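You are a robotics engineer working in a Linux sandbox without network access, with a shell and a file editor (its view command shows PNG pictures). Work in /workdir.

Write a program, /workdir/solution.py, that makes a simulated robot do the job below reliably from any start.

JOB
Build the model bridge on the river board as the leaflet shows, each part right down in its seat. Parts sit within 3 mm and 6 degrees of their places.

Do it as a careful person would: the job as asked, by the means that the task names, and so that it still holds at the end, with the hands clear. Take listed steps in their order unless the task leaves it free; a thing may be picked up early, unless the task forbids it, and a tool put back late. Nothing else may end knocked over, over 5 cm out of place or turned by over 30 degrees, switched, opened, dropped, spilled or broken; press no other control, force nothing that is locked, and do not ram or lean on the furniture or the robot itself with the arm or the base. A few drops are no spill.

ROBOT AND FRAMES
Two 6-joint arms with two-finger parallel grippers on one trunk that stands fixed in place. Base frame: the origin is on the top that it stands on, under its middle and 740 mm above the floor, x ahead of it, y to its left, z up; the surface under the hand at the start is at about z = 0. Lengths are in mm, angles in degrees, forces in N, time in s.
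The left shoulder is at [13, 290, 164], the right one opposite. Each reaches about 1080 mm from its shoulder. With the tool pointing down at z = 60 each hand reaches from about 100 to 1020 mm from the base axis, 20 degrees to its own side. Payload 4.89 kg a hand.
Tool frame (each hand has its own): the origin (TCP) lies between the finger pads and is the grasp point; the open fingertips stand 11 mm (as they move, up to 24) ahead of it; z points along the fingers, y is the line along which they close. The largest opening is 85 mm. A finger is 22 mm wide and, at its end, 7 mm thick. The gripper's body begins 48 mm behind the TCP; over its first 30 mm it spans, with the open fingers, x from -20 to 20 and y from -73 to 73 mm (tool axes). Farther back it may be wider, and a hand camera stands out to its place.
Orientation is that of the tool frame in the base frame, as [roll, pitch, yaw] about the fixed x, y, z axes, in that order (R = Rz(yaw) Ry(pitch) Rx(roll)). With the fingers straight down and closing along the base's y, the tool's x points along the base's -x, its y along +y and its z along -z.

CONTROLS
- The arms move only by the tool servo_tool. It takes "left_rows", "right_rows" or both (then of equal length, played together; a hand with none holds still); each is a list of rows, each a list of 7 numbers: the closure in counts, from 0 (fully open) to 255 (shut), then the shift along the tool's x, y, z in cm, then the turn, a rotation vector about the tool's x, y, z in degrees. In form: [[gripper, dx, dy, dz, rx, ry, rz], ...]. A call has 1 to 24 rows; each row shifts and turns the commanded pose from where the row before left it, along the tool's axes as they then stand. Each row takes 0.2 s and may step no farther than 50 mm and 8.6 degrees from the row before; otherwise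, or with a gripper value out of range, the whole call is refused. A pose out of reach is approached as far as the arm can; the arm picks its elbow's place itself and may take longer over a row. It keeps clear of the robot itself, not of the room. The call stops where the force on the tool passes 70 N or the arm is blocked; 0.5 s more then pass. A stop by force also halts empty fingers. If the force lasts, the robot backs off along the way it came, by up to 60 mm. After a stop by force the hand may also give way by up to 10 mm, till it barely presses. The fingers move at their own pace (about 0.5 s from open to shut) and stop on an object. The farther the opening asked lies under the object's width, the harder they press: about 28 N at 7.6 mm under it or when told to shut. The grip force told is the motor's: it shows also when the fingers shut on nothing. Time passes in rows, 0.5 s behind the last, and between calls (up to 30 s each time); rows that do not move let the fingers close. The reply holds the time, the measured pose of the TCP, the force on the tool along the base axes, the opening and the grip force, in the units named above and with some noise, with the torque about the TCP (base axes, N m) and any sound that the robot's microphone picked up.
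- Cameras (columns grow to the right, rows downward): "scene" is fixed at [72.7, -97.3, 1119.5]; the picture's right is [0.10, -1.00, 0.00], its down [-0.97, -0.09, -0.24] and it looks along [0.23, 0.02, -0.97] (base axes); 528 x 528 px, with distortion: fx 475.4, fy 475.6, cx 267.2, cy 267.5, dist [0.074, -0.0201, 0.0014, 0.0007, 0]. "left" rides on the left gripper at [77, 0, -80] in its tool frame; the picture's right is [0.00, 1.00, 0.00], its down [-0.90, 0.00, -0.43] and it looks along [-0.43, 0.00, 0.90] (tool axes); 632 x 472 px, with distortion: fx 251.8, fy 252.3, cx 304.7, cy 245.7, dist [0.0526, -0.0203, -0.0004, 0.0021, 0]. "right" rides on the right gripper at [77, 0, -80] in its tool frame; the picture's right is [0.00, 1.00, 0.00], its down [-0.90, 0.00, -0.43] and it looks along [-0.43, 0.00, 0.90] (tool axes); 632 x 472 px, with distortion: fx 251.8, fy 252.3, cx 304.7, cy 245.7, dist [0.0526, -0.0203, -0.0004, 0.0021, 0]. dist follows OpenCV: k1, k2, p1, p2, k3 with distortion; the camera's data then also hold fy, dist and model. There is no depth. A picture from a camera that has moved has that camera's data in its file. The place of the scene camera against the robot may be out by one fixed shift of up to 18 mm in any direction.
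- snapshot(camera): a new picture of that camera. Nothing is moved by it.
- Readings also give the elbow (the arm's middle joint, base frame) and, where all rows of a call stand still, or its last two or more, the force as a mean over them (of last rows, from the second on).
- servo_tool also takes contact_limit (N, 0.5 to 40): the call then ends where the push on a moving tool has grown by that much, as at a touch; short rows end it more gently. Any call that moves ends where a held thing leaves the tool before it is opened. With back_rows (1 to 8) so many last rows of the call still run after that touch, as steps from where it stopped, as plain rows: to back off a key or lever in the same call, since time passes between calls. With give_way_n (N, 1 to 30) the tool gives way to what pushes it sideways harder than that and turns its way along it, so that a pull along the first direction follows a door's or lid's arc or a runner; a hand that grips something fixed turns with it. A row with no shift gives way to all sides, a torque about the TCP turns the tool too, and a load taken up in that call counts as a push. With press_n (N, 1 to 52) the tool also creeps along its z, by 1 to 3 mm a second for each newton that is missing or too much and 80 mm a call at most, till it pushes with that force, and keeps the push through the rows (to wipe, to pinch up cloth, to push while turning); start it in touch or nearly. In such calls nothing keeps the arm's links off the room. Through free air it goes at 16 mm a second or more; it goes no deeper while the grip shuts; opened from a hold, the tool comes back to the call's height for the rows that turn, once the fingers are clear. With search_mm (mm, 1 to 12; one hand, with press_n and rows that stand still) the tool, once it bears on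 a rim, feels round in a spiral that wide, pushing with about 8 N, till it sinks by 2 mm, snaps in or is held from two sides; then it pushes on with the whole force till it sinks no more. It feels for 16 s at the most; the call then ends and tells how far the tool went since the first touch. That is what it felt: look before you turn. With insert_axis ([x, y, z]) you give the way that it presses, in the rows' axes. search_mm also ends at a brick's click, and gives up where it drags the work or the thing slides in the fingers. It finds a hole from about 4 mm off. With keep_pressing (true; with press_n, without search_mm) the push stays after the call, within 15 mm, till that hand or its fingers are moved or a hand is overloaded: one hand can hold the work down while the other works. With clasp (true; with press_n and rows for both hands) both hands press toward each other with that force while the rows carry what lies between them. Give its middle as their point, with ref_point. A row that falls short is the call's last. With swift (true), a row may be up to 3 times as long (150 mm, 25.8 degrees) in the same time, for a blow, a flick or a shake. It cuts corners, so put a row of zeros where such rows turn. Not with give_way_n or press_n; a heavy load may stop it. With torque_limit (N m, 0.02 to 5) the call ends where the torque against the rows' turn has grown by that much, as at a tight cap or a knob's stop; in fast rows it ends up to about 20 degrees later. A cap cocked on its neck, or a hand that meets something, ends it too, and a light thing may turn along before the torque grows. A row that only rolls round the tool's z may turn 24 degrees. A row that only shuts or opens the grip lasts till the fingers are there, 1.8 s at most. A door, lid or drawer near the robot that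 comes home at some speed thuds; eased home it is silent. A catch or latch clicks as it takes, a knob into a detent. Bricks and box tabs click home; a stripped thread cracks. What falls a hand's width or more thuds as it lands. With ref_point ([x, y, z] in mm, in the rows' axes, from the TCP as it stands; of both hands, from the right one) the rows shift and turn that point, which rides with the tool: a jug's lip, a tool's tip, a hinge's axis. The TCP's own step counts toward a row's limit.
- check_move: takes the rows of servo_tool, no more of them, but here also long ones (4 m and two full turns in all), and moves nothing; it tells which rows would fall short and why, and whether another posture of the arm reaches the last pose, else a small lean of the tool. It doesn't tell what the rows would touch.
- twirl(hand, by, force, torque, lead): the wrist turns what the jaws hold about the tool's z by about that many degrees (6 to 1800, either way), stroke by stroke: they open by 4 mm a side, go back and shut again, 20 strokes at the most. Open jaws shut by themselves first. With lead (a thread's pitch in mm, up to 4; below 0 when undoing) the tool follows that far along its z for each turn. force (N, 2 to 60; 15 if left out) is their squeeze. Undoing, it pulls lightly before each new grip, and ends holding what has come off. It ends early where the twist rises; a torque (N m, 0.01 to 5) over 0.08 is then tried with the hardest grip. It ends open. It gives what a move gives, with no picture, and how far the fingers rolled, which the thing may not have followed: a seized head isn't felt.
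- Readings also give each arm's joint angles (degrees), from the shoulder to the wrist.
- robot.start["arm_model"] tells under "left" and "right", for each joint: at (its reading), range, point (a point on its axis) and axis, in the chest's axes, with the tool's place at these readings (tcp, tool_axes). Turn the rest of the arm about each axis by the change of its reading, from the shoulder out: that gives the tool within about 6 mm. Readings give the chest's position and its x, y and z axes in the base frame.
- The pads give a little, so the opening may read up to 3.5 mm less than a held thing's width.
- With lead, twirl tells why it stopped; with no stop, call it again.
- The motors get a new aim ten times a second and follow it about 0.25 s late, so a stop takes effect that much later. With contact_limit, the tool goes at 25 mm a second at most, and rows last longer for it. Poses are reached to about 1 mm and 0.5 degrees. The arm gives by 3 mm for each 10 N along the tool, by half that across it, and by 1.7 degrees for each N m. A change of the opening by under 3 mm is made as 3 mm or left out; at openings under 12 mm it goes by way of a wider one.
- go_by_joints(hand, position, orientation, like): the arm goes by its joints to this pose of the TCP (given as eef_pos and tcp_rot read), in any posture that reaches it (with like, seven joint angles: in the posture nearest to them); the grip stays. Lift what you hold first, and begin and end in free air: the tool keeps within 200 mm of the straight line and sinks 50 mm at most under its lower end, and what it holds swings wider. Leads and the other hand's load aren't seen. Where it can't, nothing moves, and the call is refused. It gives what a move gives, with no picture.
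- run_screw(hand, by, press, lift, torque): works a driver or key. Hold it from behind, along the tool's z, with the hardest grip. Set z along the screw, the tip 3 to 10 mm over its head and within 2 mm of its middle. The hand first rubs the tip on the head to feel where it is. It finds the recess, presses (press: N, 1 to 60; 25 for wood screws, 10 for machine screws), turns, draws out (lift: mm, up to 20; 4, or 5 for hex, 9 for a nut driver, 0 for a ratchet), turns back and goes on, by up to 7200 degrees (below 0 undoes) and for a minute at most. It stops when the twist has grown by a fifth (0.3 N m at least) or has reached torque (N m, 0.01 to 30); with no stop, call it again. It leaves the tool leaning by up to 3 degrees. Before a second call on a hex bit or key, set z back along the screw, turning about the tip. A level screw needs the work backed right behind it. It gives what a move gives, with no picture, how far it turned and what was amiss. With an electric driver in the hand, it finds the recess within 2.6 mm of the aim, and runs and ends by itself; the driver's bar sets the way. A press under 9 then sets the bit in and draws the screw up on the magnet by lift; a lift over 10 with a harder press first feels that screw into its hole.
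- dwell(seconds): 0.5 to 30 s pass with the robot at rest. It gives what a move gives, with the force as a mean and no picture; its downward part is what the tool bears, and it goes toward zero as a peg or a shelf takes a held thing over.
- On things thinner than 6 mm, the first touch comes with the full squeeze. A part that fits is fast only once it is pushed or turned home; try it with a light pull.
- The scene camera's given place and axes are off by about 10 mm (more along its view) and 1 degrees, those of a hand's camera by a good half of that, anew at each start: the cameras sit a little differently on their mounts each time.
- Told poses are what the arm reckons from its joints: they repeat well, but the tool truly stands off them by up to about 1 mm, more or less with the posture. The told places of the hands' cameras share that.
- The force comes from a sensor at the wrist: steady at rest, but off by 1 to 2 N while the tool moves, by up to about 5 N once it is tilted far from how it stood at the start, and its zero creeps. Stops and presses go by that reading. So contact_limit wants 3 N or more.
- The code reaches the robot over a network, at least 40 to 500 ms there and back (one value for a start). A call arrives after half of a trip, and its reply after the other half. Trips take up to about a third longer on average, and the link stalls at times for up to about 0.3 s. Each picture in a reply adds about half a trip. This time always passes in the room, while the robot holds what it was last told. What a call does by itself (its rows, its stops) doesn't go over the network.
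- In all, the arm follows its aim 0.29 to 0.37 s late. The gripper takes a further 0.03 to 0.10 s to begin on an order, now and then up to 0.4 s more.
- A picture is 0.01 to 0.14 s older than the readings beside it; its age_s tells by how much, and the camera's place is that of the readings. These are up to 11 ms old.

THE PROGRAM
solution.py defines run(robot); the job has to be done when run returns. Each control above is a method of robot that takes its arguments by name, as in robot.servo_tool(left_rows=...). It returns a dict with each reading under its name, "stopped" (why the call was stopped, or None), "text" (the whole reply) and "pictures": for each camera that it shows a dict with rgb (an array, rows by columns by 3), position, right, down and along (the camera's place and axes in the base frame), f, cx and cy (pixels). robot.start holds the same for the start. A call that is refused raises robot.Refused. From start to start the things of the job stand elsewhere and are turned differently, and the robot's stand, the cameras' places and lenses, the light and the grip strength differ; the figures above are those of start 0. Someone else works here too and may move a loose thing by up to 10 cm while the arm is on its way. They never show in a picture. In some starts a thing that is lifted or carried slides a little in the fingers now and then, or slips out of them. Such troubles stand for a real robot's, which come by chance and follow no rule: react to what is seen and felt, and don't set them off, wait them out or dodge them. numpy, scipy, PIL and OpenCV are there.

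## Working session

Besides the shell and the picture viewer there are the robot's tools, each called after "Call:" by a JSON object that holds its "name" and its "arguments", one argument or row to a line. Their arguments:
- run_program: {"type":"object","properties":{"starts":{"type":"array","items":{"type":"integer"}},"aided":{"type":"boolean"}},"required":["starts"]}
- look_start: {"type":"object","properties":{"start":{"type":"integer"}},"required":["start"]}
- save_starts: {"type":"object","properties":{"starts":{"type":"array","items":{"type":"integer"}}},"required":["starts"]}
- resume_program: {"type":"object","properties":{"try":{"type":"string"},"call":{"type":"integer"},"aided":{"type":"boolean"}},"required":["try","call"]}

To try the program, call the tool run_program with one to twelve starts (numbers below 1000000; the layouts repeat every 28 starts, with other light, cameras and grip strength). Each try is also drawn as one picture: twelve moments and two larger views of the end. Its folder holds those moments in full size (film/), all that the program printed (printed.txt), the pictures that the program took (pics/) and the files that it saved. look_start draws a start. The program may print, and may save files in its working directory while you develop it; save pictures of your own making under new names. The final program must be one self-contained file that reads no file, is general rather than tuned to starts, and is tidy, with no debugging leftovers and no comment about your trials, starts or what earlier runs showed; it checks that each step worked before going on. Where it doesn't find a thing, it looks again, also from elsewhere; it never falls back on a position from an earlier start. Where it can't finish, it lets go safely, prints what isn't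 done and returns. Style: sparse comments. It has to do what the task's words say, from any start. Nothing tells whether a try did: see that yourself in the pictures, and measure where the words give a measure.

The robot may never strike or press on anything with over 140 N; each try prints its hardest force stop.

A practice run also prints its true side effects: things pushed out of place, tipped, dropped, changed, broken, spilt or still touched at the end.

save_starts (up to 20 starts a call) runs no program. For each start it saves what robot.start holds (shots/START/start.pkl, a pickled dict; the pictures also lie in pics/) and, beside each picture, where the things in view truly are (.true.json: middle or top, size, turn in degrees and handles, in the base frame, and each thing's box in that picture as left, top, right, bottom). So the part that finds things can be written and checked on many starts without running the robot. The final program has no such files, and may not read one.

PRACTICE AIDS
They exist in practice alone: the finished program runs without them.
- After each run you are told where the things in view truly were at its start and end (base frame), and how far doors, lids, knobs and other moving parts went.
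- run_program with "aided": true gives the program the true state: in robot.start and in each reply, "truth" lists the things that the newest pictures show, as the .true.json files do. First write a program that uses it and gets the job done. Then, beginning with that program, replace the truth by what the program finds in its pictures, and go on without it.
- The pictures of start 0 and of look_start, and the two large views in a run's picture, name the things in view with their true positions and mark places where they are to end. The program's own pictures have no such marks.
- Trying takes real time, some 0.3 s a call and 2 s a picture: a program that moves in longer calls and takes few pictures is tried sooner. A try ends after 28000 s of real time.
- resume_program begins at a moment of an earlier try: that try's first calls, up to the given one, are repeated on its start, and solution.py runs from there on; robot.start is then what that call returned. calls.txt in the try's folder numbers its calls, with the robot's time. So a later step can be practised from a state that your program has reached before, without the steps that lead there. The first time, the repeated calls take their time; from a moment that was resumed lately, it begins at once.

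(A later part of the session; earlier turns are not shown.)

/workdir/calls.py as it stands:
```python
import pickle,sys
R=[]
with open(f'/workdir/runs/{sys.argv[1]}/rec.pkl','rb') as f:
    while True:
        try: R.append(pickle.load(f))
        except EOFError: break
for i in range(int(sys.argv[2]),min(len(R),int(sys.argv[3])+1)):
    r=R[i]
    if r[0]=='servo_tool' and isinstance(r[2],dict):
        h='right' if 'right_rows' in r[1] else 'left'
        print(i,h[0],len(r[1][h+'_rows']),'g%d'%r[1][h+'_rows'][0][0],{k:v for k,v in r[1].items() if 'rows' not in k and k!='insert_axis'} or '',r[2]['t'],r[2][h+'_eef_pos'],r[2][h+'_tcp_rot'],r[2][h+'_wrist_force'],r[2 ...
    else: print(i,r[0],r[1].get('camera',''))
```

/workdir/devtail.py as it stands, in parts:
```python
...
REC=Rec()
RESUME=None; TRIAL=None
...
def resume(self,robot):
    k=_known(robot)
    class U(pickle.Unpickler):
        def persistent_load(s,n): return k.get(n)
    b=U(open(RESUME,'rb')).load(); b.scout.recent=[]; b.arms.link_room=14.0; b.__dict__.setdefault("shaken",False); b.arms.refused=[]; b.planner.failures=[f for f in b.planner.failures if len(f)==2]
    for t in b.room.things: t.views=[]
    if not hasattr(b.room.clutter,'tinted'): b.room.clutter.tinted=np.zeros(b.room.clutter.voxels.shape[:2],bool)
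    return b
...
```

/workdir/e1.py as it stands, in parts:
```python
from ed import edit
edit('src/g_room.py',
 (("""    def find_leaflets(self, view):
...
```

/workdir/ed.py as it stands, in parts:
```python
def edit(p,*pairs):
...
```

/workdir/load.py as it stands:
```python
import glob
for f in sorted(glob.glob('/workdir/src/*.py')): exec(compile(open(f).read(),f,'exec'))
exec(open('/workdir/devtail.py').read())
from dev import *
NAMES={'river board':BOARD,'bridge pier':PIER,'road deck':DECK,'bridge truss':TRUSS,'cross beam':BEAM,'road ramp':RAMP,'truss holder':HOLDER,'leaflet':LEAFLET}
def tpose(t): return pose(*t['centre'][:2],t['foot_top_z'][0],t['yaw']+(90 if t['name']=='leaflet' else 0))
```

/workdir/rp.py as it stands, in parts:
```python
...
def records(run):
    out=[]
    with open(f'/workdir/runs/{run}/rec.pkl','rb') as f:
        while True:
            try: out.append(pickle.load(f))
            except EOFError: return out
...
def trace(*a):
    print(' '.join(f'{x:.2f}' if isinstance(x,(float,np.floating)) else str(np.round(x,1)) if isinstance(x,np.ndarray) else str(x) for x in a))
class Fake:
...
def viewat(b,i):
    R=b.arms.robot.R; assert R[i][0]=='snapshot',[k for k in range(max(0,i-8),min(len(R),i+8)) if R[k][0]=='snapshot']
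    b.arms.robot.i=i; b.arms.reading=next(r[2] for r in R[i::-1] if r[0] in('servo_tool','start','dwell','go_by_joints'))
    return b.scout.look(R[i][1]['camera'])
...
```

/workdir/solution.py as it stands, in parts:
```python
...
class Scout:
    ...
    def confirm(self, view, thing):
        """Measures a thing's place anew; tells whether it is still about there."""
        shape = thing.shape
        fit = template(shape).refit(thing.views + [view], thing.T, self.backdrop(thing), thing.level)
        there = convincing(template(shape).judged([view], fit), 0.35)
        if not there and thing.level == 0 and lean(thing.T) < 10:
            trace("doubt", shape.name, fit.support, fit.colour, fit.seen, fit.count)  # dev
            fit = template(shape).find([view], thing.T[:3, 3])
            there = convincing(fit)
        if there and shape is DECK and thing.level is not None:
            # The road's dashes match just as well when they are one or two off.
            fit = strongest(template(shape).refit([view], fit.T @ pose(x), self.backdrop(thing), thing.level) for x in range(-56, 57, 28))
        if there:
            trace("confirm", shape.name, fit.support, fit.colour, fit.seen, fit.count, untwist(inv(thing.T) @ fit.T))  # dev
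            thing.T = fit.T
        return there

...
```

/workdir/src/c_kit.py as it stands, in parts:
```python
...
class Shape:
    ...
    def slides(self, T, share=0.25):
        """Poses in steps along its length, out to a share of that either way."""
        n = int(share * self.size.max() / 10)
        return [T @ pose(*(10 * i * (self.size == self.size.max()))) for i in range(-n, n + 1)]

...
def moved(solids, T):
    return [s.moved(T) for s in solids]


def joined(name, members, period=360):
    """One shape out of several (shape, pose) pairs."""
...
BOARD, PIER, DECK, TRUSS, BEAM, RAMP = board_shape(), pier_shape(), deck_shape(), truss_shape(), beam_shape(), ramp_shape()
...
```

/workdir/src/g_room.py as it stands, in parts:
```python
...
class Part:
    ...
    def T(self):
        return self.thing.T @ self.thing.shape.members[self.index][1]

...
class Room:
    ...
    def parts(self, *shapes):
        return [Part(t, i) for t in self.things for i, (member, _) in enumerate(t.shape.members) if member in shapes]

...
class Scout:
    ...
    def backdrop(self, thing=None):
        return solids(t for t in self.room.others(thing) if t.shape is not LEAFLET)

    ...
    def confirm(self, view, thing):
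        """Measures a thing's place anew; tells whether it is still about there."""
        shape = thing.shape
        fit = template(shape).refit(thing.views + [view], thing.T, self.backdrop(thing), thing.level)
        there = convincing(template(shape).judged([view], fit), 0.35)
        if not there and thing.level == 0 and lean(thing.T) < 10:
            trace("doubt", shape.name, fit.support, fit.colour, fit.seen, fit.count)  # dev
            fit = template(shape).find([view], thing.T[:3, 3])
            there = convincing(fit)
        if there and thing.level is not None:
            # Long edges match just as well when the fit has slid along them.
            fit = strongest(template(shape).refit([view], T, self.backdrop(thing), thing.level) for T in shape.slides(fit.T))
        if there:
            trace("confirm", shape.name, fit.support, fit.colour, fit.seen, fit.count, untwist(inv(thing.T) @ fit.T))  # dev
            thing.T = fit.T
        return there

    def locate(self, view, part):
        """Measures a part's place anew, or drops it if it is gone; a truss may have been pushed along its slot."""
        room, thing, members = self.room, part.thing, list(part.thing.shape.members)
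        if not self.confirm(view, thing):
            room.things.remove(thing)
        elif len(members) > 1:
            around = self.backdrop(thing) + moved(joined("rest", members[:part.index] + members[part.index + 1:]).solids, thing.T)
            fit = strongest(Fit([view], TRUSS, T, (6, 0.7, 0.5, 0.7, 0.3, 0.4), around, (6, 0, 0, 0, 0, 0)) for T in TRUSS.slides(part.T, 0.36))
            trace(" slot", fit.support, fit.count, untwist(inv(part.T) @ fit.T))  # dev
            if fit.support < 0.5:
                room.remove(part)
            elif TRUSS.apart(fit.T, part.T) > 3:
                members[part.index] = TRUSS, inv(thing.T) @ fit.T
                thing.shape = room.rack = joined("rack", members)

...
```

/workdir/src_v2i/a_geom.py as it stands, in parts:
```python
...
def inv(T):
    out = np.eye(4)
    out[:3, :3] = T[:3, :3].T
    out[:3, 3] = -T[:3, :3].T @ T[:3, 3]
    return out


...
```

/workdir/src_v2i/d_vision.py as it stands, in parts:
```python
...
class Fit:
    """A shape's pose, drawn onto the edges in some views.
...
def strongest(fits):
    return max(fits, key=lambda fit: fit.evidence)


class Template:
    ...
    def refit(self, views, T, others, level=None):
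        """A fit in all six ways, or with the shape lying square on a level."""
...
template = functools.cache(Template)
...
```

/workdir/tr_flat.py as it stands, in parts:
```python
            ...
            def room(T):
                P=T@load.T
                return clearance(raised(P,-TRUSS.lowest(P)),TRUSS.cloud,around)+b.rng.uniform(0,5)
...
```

```bash
cd /workdir && export OMP_NUM_THREADS=1 OPENBLAS_NUM_THREADS=1 && cat > t_r.py <<'E'
exec(open('/workdir/rp.py').read())
import re,io,contextlib,sys
for run in sys.argv[1:]:
    L=open(f'/workdir/runs/{run}/trace.txt').read().split('\n')
    R=records(run); cks=sorted(int(f.split('_')[-1][:-4]) for f in glob.glob(f'/workdir/runs/{run}/ck_*.pkl'))
    for l in L:
        m2=re.match(r'#(\d+) move (\w+) \w+ \S+ \[(.*?)\]',l)
        if m2: mv=(int(m2[1]),m2[2],np.array(m2[3].split(),float))
        mm=re.match(r'#(\d+)\s+slot',l)
        if mm:
            i=int(mm[1]); RESUME=f'/workdir/runs/{run}/ck_{max(k for k in cks if k<=mv[0])}.pkl'; b=REC.resume(Fake(R))
            part=min(b.room.parts(TRUSS),key=lambda t:np.linalg.norm(t.T[:2,3]-mv[2][:2])); thing=part.thing; members=list(thing.shape.members)
            v=viewat(b,i)
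            thing.T=template(thing.shape).refit([v],thing.T,b.scout.backdrop(thing),0.0).T
            around = b.scout.backdrop(thing) + moved(joined("rest", members[:part.index] + members[part.index + 1:]).solids, thing.T)
            fits=[Fit([v], TRUSS, T, (6, 0.7, 0.5, 0.7, 0.3, 0.4), around, (6, 0, 0, 0, 0, 0)) for T in TRUSS.slides(part.T, 0.36)]
            print(run,l[:40]); seen=[]
            for f in sorted(fits,key=lambda f:-f.support):
                x=(inv(thing.T)@f.T)[0,3]
                if all(abs(x-s)>2 for s in seen) and len(seen)<4: seen.append(x); print(f'   {x:6.1f} s{f.support:.2f} n{f.count} e{f.evidence:.0f}',end='')
            print()
E
python t_r.py 034_start82 037_start21 040_start107 040_start108 040_start111 042_start117 042_start123 032_start77 030_start68 042_start112 042_start113 042_start114 042_start115
```

```text
034_start82 #277  slot 0.81 133 [-14.9 0.2 -0.1 0.1 
    -14.9 s0.81 n133 e62    -26.3 s0.60 n110 e33     -3.1 s0.60 n141 e39    -35.8 s0.52 n104 e21
034_start82 #281  slot 0.79 139 [0.3 -0.2 -0.3 -0.1 
    -14.6 s0.79 n139 e63     -3.0 s0.61 n133 e38    -26.1 s0.57 n141 e35      4.0 s0.50 n133 e25
034_start82 #307  slot 0.79 118 [-1.0 0.2 0.3 0.2 0.
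     -1.0 s0.79 n118 e55     11.4 s0.63 n139 e42    -11.8 s0.56 n110 e27     41.5 s0.49 n133 e24
037_start21 #115  slot 0.62 281 [11.8 -0.5 0.2 -0.3 
     -0.5 s0.70 n139 e51     11.8 s0.62 n281 e69     -9.3 s0.57 n133 e33    -11.6 s0.55 n133 e31
037_start21 #119  slot 0.68 276 [-1.2 -0.3 -0.4 -0.2
     -0.4 s0.73 n133 e53     10.6 s0.68 n276 e80    -12.3 s0.56 n142 e36    -42.1 s0.50 n314 e48
037_start21 #150  slot 0.81 283 [-0.3 -0.6 -0.2 -0.4
     -0.3 s0.81 n283 e110     10.5 s0.66 n281 e76    -11.2 s0.59 n133 e36     42.1 s0.56 n241 e48
040_start107 #108  slot 0.71 279 [-10.2 -0.2 0.1 -0.1
      0.1 s0.79 n133 e61    -10.2 s0.71 n279 e88     12.3 s0.57 n140 e37     31.3 s0.52 n131 e28
040_start107 #112  slot 0.83 309 [10.5 0.2 -0.2 0.1 -
      0.3 s0.83 n309 e130     -9.6 s0.60 n133 e37      8.5 s0.60 n140 e41     20.6 s0.53 n131 e29
040_start107 #116  slot 0.84 287 [-0.0 0.1 -0.2 0.1 0
      0.3 s0.84 n287 e121     -9.9 s0.70 n278 e86    -20.8 s0.60 n283 e65     12.8 s0.57 n140 e37
040_start107 #138  slot 0.82 289 [-0.0 0.1 -0.0 0.1 -
     -0.0 s0.82 n289 e115     12.2 s0.66 n315 e89     20.6 s0.60 n319 e77    -12.9 s0.53 n133 e29
040_start108 #141  slot 0.86 283 [0.3 -0.4 -0.6 -0.3 
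      0.3 s0.86 n283 e123    -10.5 s0.70 n276 e84      9.7 s0.61 n142 e42    -22.9 s0.59 n283 e64
040_start108 #163  slot 0.58 311 [31.0 -0.3 0.2 -0.2 
      0.2 s0.82 n133 e64      8.4 s0.61 n142 e42    -22.8 s0.59 n283 e63     31.0 s0.58 n311 e68
040_start108 #167  slot 0.81 281 [-30.8 -0.3 -0.1 -0.
      0.3 s0.81 n281 e110     11.1 s0.57 n139 e34    -11.5 s0.54 n111 e26     42.1 s0.51 n308 e50
040_start108 #171  slot 0.70 276 [-10.4 0.0 -0.2 0.0 
      0.4 s0.81 n133 e63    -10.1 s0.70 n276 e84      8.7 s0.60 n142 e41     41.9 s0.54 n313 e58
040_start108 #175  slot 0.83 306 [10.7 -0.4 -0.3 -0.1
      0.5 s0.83 n306 e127     -9.9 s0.67 n285 e82      9.5 s0.59 n140 e39     18.5 s0.53 n131 e29
040_start108 #179  slot 0.79 281 [-0.2 0.0 0.1 0.0 -0
      0.3 s0.79 n281 e107    -22.4 s0.59 n282 e62     10.2 s0.58 n142 e38     29.2 s0.58 n311 e67
040_start111 #162  slot 0.71 276 [-10.4 -0.0 -0.3 -0.
      0.2 s0.80 n133 e62    -10.4 s0.71 n276 e86     31.2 s0.60 n311 e74     11.4 s0.60 n142 e41
040_start111 #166  slot 0.85 307 [10.6 -0.2 -0.6 -0.1
      0.3 s0.85 n307 e133    -10.6 s0.74 n284 e97     10.0 s0.61 n140 e42     18.6 s0.56 n131 e33
040_start111 #170  slot 0.78 133 [0.2 -0.2 -0.0 -0.1 
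      0.5 s0.78 n133 e59    -10.3 s0.60 n133 e37     10.1 s0.60 n140 e40     39.3 s0.52 n129 e28
040_start111 #192  slot 0.79 133 [0.2 -0.1 -0.1 -0.1 
      0.2 s0.79 n133 e60    -10.5 s0.60 n133 e38     11.1 s0.60 n142 e40    -42.0 s0.53 n254 e43
042_start117 #109  slot 0.63 311 [28.4 -0.1 0.1 0.0 0
      0.1 s0.84 n133 e67    -10.1 s0.64 n133 e42     28.4 s0.63 n311 e80      9.7 s0.62 n142 e44
042_start117 #113  slot 0.82 139 [-28.3 -0.3 -0.7 -0.
      0.1 s0.82 n139 e67      8.3 s0.59 n139 e38    -11.9 s0.57 n125 e33     28.1 s0.55 n295 e56
042_start117 #117  slot 0.90 292 [0.1 -0.0 0.0 -0.0 -
      0.2 s0.90 n292 e136     -9.9 s0.64 n133 e42     10.0 s0.63 n140 e45     42.0 s0.57 n313 e65
042_start117 #139  slot 0.88 288 [0.1 -0.2 -0.2 -0.1 
      0.1 s0.88 n288 e128    -10.7 s0.70 n278 e86      8.6 s0.61 n142 e42    -21.0 s0.60 n282 e66
042_start123 #111  slot 0.81 279 [0.4 -0.7 -0.3 -0.8 
      0.4 s0.81 n279 e111     -2.5 s0.77 n280 e102     11.7 s0.57 n142 e37    -42.0 s0.50 n269 e40
042_start123 #133  slot 0.57 281 [-21.2 -1.3 0.1 -1.8
      0.0 s0.77 n139 e55    -21.2 s0.57 n281 e58     18.4 s0.54 n311 e58      7.4 s0.52 n279 e45
042_start123 #137  slot 0.72 167 [21.1 1.7 0.3 1.4 0.
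     -0.2 s0.72 n167 e58    -41.8 s0.38 n155 e11     17.9 s0.36 n170 e8    -83.7 s0.36 n94 e5
042_start123 #141  slot 0.58 303 [9.6 -1.8 0.0 -2.0 0
      0.0 s0.77 n144 e56      9.4 s0.58 n303 e68    -21.4 s0.58 n282 e60    -63.1 s0.48 n226 e28
042_start123 #145  slot 0.64 277 [-8.5 -0.4 -0.3 0.6 
      0.9 s0.64 n277 e73     -6.2 s0.55 n267 e49      9.6 s0.53 n284 e50    -43.0 s0.48 n237 e31
042_start123 #149  slot 0.71 184 [-0.9 1.3 0.5 1.1 0.
      0.0 s0.71 n184 e59    -40.9 s0.40 n187 e14     42.9 s0.39 n190 e13      8.8 s0.35 n153 e7
032_start77 #126  slot 0.62 310 [37.8 0.3 -0.1 0.3 0
      0.6 s0.81 n129 e64    -10.3 s0.71 n129 e52      7.9 s0.65 n129 e44     37.8 s0.62 n310 e77
032_start77 #130  slot 0.84 129 [0.1 -0.1 -0.0 -0.0 
      0.1 s0.84 n129 e68     -3.2 s0.82 n129 e65      7.9 s0.69 n129 e48     17.4 s0.63 n131 e42
032_start77 #152  slot 0.82 137 [-37.6 -0.5 -0.5 -0.
      0.1 s0.82 n137 e68     -9.8 s0.67 n140 e50     17.0 s0.57 n129 e34     37.5 s0.54 n129 e31
032_start77 #156  slot 0.82 129 [0.3 -0.0 0.4 -0.0 -
      0.5 s0.82 n129 e66     -9.6 s0.74 n129 e55      8.0 s0.68 n133 e51     16.6 s0.65 n133 e46
030_start68 #113  slot 0.60 310 [28.5 -0.2 0.1 -0.0 
      0.2 s0.83 n134 e66      9.6 s0.62 n140 e44     28.5 s0.60 n310 e74    -22.6 s0.60 n282 e64
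030_start68 #117  slot 0.77 139 [-28.2 -0.2 -0.9 -0.
      0.3 s0.77 n139 e60      8.2 s0.57 n139 e35    -12.0 s0.52 n133 e27     41.1 s0.51 n137 e28
030_start68 #121  slot 0.83 139 [0.1 -0.1 -0.2 -0.1 
      0.4 s0.83 n139 e70     10.0 s0.61 n140 e42     42.1 s0.55 n313 e61    -41.5 s0.53 n272 e46
030_start68 #143  slot 0.61 310 [28.5 -0.2 0.1 -0.0 
      0.3 s0.82 n139 e68      9.5 s0.61 n140 e41     28.5 s0.61 n310 e74    -10.1 s0.60 n133 e38
030_start68 #147  slot 0.83 282 [-28.3 -0.3 -0.3 -0.
      0.2 s0.83 n282 e116      9.6 s0.58 n133 e35    -11.7 s0.52 n133 e28     41.6 s0.51 n137 e28
030_start68 #151  slot 0.83 293 [0.1 -0.2 -0.1 -0.1 
      0.3 s0.83 n293 e122      8.8 s0.59 n140 e40     41.9 s0.54 n313 e59     20.5 s0.51 n137 e27
042_start112 #110  slot 0.85 279 [0.1 0.2 -0.4 0.2 0.
      0.1 s0.85 n279 e120    -11.2 s0.70 n276 e85     11.7 s0.61 n142 e43     28.6 s0.53 n131 e29
042_start112 #132  slot 0.80 278 [-0.0 0.4 -0.1 0.3 0
     -0.0 s0.80 n278 e107    -10.4 s0.65 n276 e74     12.3 s0.64 n298 e81     28.8 s0.54 n131 e30
042_start113 #109  slot 0.80 133 [0.1 0.1 0.7 0.1 -0.
      0.1 s0.80 n133 e61    -10.3 s0.66 n133 e44    -12.9 s0.61 n139 e40      9.9 s0.60 n142 e41
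042_start113 #131  slot 0.82 276 [0.2 0.1 0.7 0.0 -0.
      0.2 s0.82 n276 e109    -10.4 s0.71 n282 e88     10.8 s0.59 n138 e38     20.9 s0.50 n140 e28
042_start114 #103  slot 0.86 133 [0.1 0.0 -0.2 0.0 -0
      0.1 s0.86 n133 e69      9.2 s0.63 n142 e46    -10.8 s0.62 n133 e40     38.8 s0.54 n129 e30
042_start114 #138  slot 0.83 133 [-0.1 -0.1 -0.3 -0.1
     -0.1 s0.83 n133 e65     -2.8 s0.78 n133 e59     10.0 s0.61 n140 e43    -12.9 s0.61 n133 e38
042_start115 #107  slot 0.86 133 [0.1 -0.0 -0.3 -0.0 
      0.1 s0.86 n133 e69    -10.2 s0.66 n133 e45     12.0 s0.62 n140 e44     28.5 s0.55 n131 e31
042_start115 #130  slot 0.86 136 [0.0 0.0 -0.2 0.0 -0
      0.0 s0.86 n136 e72     -8.8 s0.65 n140 e47     10.1 s0.64 n133 e42     13.1 s0.61 n133 e38
```

```bash
cd /workdir && export OMP_NUM_THREADS=1 OPENBLAS_NUM_THREADS=1 && cat > e.py <<'E'
from ed import edit
edit('src/g_room.py',
("""        if there and thing.level is not None:
            # Long edges match just as well when the fit has slid along them.
""","""        if there and shape is DECK and thing.level is not None:
            # Its long edges match just as well when the fit has slid along them.
"""),
("""            fit = strongest(Fit([view], TRUSS, T, (6, 0.7, 0.5, 0.7, 0.3, 0.4), around, (6, 0, 0, 0, 0, 0)) for T in TRUSS.slides(part.T, 0.36))
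""","""            fits = (Fit([view], TRUSS, T, (6, 0.7, 0.5, 0.7, 0.3, 0.4), around, (6, 0, 0, 0, 0, 0)) for T in TRUSS.slides(part.T, 0.36))
            fit = max(fits, key=lambda fit: fit.support)
"""))
E
python e.py && python mk.py && sed -n 56,76p runs/042_start119/trace.txt | cut -c1-170; grep -n "SETBACK\|ramp" runs/041_start101/trace.txt | cut -c1-150 | head -30
```

```text
2403 lines
#81 move deck right 2.97 [228.2 432.5 21.4] 169.16 0.11 78 to [259.0 -12.4 47.9] True
#85 confirm deck 0.46 0.66 0.86 292 [-0.6 -0.1 0.6 0.1 0.0 0.2]
#90 took False 57.90 [0.4 -0.1 0.7 -0.2 0.2 0.2] [-0.0 -0.2 0.1]
#94  held 322 0.41 22.40 [0.5 0.2 -0.3 -0.2 0.0 -0.2] 0.41 22.54 [0.5 0.2 -0.4 -0.3 0.0 -0.2]
#94  site 133 0.75 [-0.1 0.9 -0.1 0.1 -0.1 -0.0]
#94  bearers 83 0.73 [-0.0 -0.1 0.3 0.0 -0.0 -0.1]
#97  held 322 0.42 24.74 [0.0 0.0 -0.1 0.1 0.0 -0.0] 0.42 24.88 [0.0 0.0 -0.1 0.1 0.0 -0.0]
#97  site 185 0.79 [-0.0 -0.4 0.5 -0.1 0.1 0.0]
#97  bearers 83 0.74 [-0.0 -0.0 0.2 0.0 -0.0 -0.1]
#99  down [0.9 -0.3 11.8 0.3 -0.2 -0.1] [-0.1 0.6 0.1] True
#100  press [1.2 -0.5 11.7 0.3 -0.1 -0.1] [-1.4 1.7 7.2] False
#104  felt [-0.4 0.0 -0.3 -0.5 -0.1 -0.1] [-3.3 -2.3 13.9]
#107  held 322 0.41 23.75 [-0.0 0.0 -0.3 0.2 0.0 0.0] 0.87 112.08 [-14.1 0.1 -0.2 0.4 0.0 0.0]
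#107  site 81 0.94 [-0.3 -0.1 -0.3 0.1 -0.1 -0.0]
#107  bearers 0 0.00 [0.0 0.0 0.0 0.0 0.0 0.0]
#109  down [0.5 -0.1 0.6 0.5 0.1 -0.0] [0.5 0.5 0.6] True
#110  press [0.7 -0.4 0.4 0.2 0.1 -0.1] [-0.9 1.9 6.4] False
#113  site 474 0.91 [0.3 0.1 0.3 0.2 0.1 -0.0]
#113 SEATED deck 330 0.89 [-0.0 -0.0 0.1 -0.0 -0.0 -0.1] 0.89 [-0.0 -0.1 0.1 -0.1 -0.0 -0.1] 184.90
#113   rise deck 0.13 0.03
#113 CHECKPOINT
16:#30 found ramp [136.0 -272.3] -19.05 0.70 0.88 1.00
21:#30 found ramp [220.7 -445.8] 80.77 0.66 0.90 1.00
157:#207 SETBACK the beam slipped out of the right hand 367.20 [391.0 -135.8 139.3]
190:#247   chart ramp left 4.68 True True 8
191:#247 move ramp left 4.68 [162.4 -281.2 35.2] 340.90 9.80 64 to [196.5 188.7 14.5] True
192:#254 confirm ramp 0.58 0.86 1.00 192 [-2.6 0.6 -0.6 0.2 0.7 0.3]
203:#275 SEATED ramp 192 0.73 [0.5 0.1 1.1 0.3 -1.5 0.3] 0.75 [0.1 6.8 0.2 13.8 -0.2 5.2] 483.50
204:#275   rise ramp 2.62 -0.39
206:#275   chart ramp left 10.37 True True 13
207:#275 move ramp left 10.37 [226.8 -408.1 33.2] 80.77 0.31 54 to [260.4 -124.2 14.1] True
208:#280 confirm ramp 0.62 0.89 1.00 192 [0.3 2.9 0.0 -0.1 0.1 -0.7]
243:#344 SETBACK the ramp has slid too far up between the pads 601.50 None
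245:#350 laid ramp [122.9 -159.1 -1.8 -0.6 -8.1 87.9] -8.58
253:#356 SEATED ramp 78 0.78 [1.7 0.3 -0.8 0.3 -1.9 -0.0] 0.75 [6.3 0.4 5.0 0.7 -5.5 -0.2] 625.40
254:#356   rise ramp 1.15 -2.80
262:#359 SEATED ramp 197 0.68 [0.8 0.5 0.4 0.8 -0.8 0.2] 0.72 [6.0 -0.6 8.9 2.2 -1.8 0.2] 629.70
263:#359   rise ramp 1.42 -0.70
264:#359   chart ramp right 1.10 True True 39
265:#359 move ramp right 1.10 [121.0 -147.0 33.4] 88.08 0.00 64 to [254.8 -126.6 14.6] True
266:#365 confirm ramp 0.60 0.87 1.00 210 [1.5 0.1 -1.4 0.1 0.0 2.5]
277:#385 SEATED ramp 189 0.76 [0.7 -0.2 -0.7 -0.3 -1.4 -0.0] 0.78 [0.4 -0.8 -0.4 -1.5 -1.0 -0.5] 671.50
278:#385   rise ramp 0.72 -2.20
287:#390   still ramp 78 0.76 [1.8 0.2 -0.9 0.1 -2.0 -0.1] 0.74 [6.6 0.2 5.3 0.4 -5.7 -0.3] 681.20
288:#390   rise ramp 1.14 -2.85
289:#390 SEATED ramp 196 0.72 [0.4 0.4 0.2 -0.2 -1.4 -0.1] 0.76 [7.8 1.0 9.3 0.2 -1.8 0.1] 681.20
290:#390   rise ramp 1.68 -1.19
298:#393   still ramp 197 0.66 [0.5 0.4 0.2 0.6 -0.7 0.1] 0.64 [-6.6 3.2 -11.9 0.5 0.9 0.6] 685.50
299:#393   rise ramp 1.11 -0.69
300:#393 SEATED ramp 197 0.73 [0.5 -0.0 0.9 -0.7 -0.7 -0.3] 0.75 [5.5 0.7 8.8 -2.5 -1.7 -0.6] 685.50
301:#393   rise ramp 1.80 -0.03
```

```bash
cd /workdir && sed -n 206,246p runs/041_start101/trace.txt | cut -c1-170; python calls.py 041_start101 285 304 | cut -c1-200
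```

```text
#275   chart ramp left 10.37 True True 13
#275 move ramp left 10.37 [226.8 -408.1 33.2] 80.77 0.31 54 to [260.4 -124.2 14.1] True
#280 confirm ramp 0.62 0.89 1.00 192 [0.3 2.9 0.0 -0.1 0.1 -0.7]
#285 took False 44.00 [0.0 1.1 0.3 0.1 -0.1 -0.1] [-0.2 0.4 1.4]
#289  held 192 0.42 16.07 [-0.1 0.2 -0.9 -0.4 0.0 0.0] 0.60 39.69 [1.7 -0.4 -3.0 -1.5 -5.2 -0.3]
#289  site 155 0.76 [0.7 2.0 0.0 -0.1 0.2 -0.1]
#293  felt [-0.8 -0.7 -0.3 0.2 0.3 -0.1] [-0.0 1.7 13.8]
#296  held 192 0.65 46.40 [-0.2 -0.6 -0.2 -1.0 -0.0 -0.6] 0.66 46.71 [-0.2 -0.6 -0.2 -1.0 -0.0 -0.7]
#296  site 266 0.72 [-0.3 0.2 0.2 -0.0 -0.0 0.1]
#298  down [2.0 -1.7 6.5 -6.1 -3.9 -0.4] [0.2 -0.2 -0.1] True
#299  slide [-0.4 0.6 6.0 -6.3 -4.7 0.3] [7.4 -4.8 2.8] False
#300  right [-0.4 0.1 4.2 -0.3 -0.3 -0.1] [-0.9 -0.6 4.4] False
#301  press [-0.7 0.3 3.8 -0.4 -0.5 -0.5] [2.3 -2.0 7.2] False
#305  felt [0.1 0.3 -0.8 0.4 0.3 0.4] [-1.1 3.4 13.6]
#308  held 192 0.66 47.29 [0.1 -0.5 -0.4 -1.0 0.0 -0.2] 0.66 47.29 [0.1 -0.5 -0.4 -1.0 0.0 -0.2]
#308  site 108 0.80 [-1.0 0.8 0.3 0.2 -0.1 -0.2]
#310  down [1.9 -1.5 6.4 -6.3 -3.8 -0.2] [1.1 0.2 1.9] False
#311  slide [0.0 0.4 5.3 -6.6 -4.3 -0.4] [6.9 -5.6 3.0] False
#312  right [-0.2 0.0 3.7 -0.3 -0.4 -0.4] [-1.0 -2.8 4.4] False
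#313  press [-0.2 0.0 3.6 -0.3 -0.4 -0.4] [2.2 -2.7 8.0] False
#317  felt [-0.3 0.5 -0.7 0.3 0.6 0.4] [-1.2 3.8 13.2]
#320  held 192 0.69 51.17 [0.0 -0.2 -0.6 -0.8 0.0 -0.5] 0.69 51.23 [0.0 -0.2 -0.6 -0.8 0.0 -0.5]
#320  site 110 0.75 [-0.6 1.0 0.3 0.1 -0.1 -0.2]
#322  down [2.0 -1.7 6.8 -6.1 -4.0 -0.1] [0.8 0.1 -0.2] True
#323  slide [-0.4 0.9 5.8 -6.4 -4.8 -0.2] [5.8 -5.3 1.4] False
#324  right [-1.9 1.0 4.4 0.1 -0.1 -0.2] [-4.6 1.9 4.6] False
#325  press [-1.9 1.0 4.3 0.3 -0.0 -0.3] [-3.8 3.0 8.4] False
#329  felt [2.3 -0.9 -1.5 -0.2 -0.1 0.6] [-1.4 4.2 14.3]
#332  held 192 0.66 47.29 [0.1 -0.4 -0.7 -0.7 0.0 -0.2] 0.66 47.30 [0.1 -0.4 -0.7 -0.7 0.0 -0.2]
#332  site 105 0.78 [-0.2 1.2 0.3 -0.1 0.1 -0.2]
#334  down [2.0 -2.4 7.5 -6.3 -4.3 -0.3] [0.6 -0.4 -0.3] True
#335  slide [-3.0 1.9 6.5 -6.3 -3.8 -0.1] [0.3 -1.4 1.5] False
#336  right [-0.8 0.3 4.7 0.1 -0.6 -0.0] [-1.1 1.2 6.1] False
#337  press [-0.8 0.3 4.6 0.1 -0.6 -0.0] [0.4 0.1 7.0] False
#341  felt [-0.3 -0.4 -1.2 -0.0 0.2 -0.1] [-0.9 3.3 13.5]
#344  held 192 0.65 46.21 [0.1 -0.4 -0.7 -0.6 0.0 -0.0] 0.65 46.21 [0.1 -0.4 -0.7 -0.6 0.0 -0.0]
#344  site 103 0.78 [0.0 0.2 -0.2 0.0 0.0 -0.0]
#344 SETBACK the ramp has slid too far up between the pads 601.50 None
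#344 CHECKPOINT
#350 laid ramp [122.9 -159.1 -1.8 -0.6 -8.1 87.9] -8.58
#356  site 1066 0.73 [0.5 -1.0 -1.4 -0.0 0.0 -0.0]
285 l 2 g255  503.5 [225.5, -407.5, 33.7] [179.9, -0.5, -100.1] [0.0, 0.1, 1.5] 44.0  
286 l 5 g255  505.4 [232.9, -407.9, 58.8] [179.9, -0.5, -100.1] [0.2, 0.6, -1.0] 44.0  
287 check_move 
288 l 9 g255  508.4 [203.0, -117.6, 89.3] [179.7, 0.0, -78.7] [0.2, 0.3, -0.2] 44.0  
289 snapshot left
290 l 2 g255  510.6 [250.8, -85.2, 84.4] [178.6, -5.4, -78.3] [0.0, 0.2, -0.1] 44.0  
291 l 2 g255  511.9 [245.9, -90.9, 68.2] [178.7, -5.4, -78.4] [-0.2, 0.6, 0.3] 44.0  
292 l 15 g255 {'contact_limit': 3.5} 514.5 [246.2, -90.7, 54.4] [178.7, -5.4, -78.3] [0.9, 0.4, 1.8] 44.0 stopped in row 10 (l 
293 l 4 g255 {'press_n': 18} 516.2 [246.5, -90.6, 53.5] [178.3, -5.7, -78.4] [-0.3, 1.4, 17.5] 44.0  
294 l 3 g255  517.7 [245.2, -89.8, 59.7] [178.7, -5.0, -78.3] [0.2, 0.8, -1.0] 44.0  
295 l 4 g255 {'contact_limit': 6} 519.5 [250.4, -84.8, 59.3] [178.7, -5.1, -78.3] [0.3, -0.1, -0.4] 44.0  
296 snapshot left
297 l 1 g255  521.1 [248.6, -85.8, 65.0] [-176.3, -1.2, -78.1] [0.1, 0.4, -0.9] 44.0  
298 l 7 g255 {'contact_limit': 3.5} 523.7 [248.6, -86.0, 57.0] [-176.4, -1.5, -78.3] [0.2, 0.2, -0.1] 44.0 stopped in row 7 (le 
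299 l 6 g255 {'press_n': 3} 525.8 [246.3, -89.4, 56.9] [-176.1, -0.8, -77.6] [2.6, 7.8, 2.0] 44.0  
300 l 7 g255 {'press_n': 6} 528.0 [250.1, -85.9, 52.4] [177.8, -5.1, -77.7] [0.9, -0.8, 4.7] 44.0  
301 l 4 g255 {'press_n': 9} 529.7 [250.2, -86.3, 52.1] [177.9, -4.9, -78.1] [2.0, 2.6, 7.0] 44.0  
302 l 3 g255  531.2 [249.7, -85.8, 58.8] [177.8, -4.9, -77.6] [0.2, 1.0, -0.7] 44.0  
303 l 2 g255  532.5 [244.1, -89.8, 67.3] [177.4, -5.4, -77.1] [1.1, 0.5, -0.8] 44.0  
304 l 15 g255 {'contact_limit': 3.5} 535.0 [244.3, -89.9, 53.6] [177.3, -5.4, -77.1] [-0.2, 0.4, 1.2] 44.0 stopped in row 9 (le 
```

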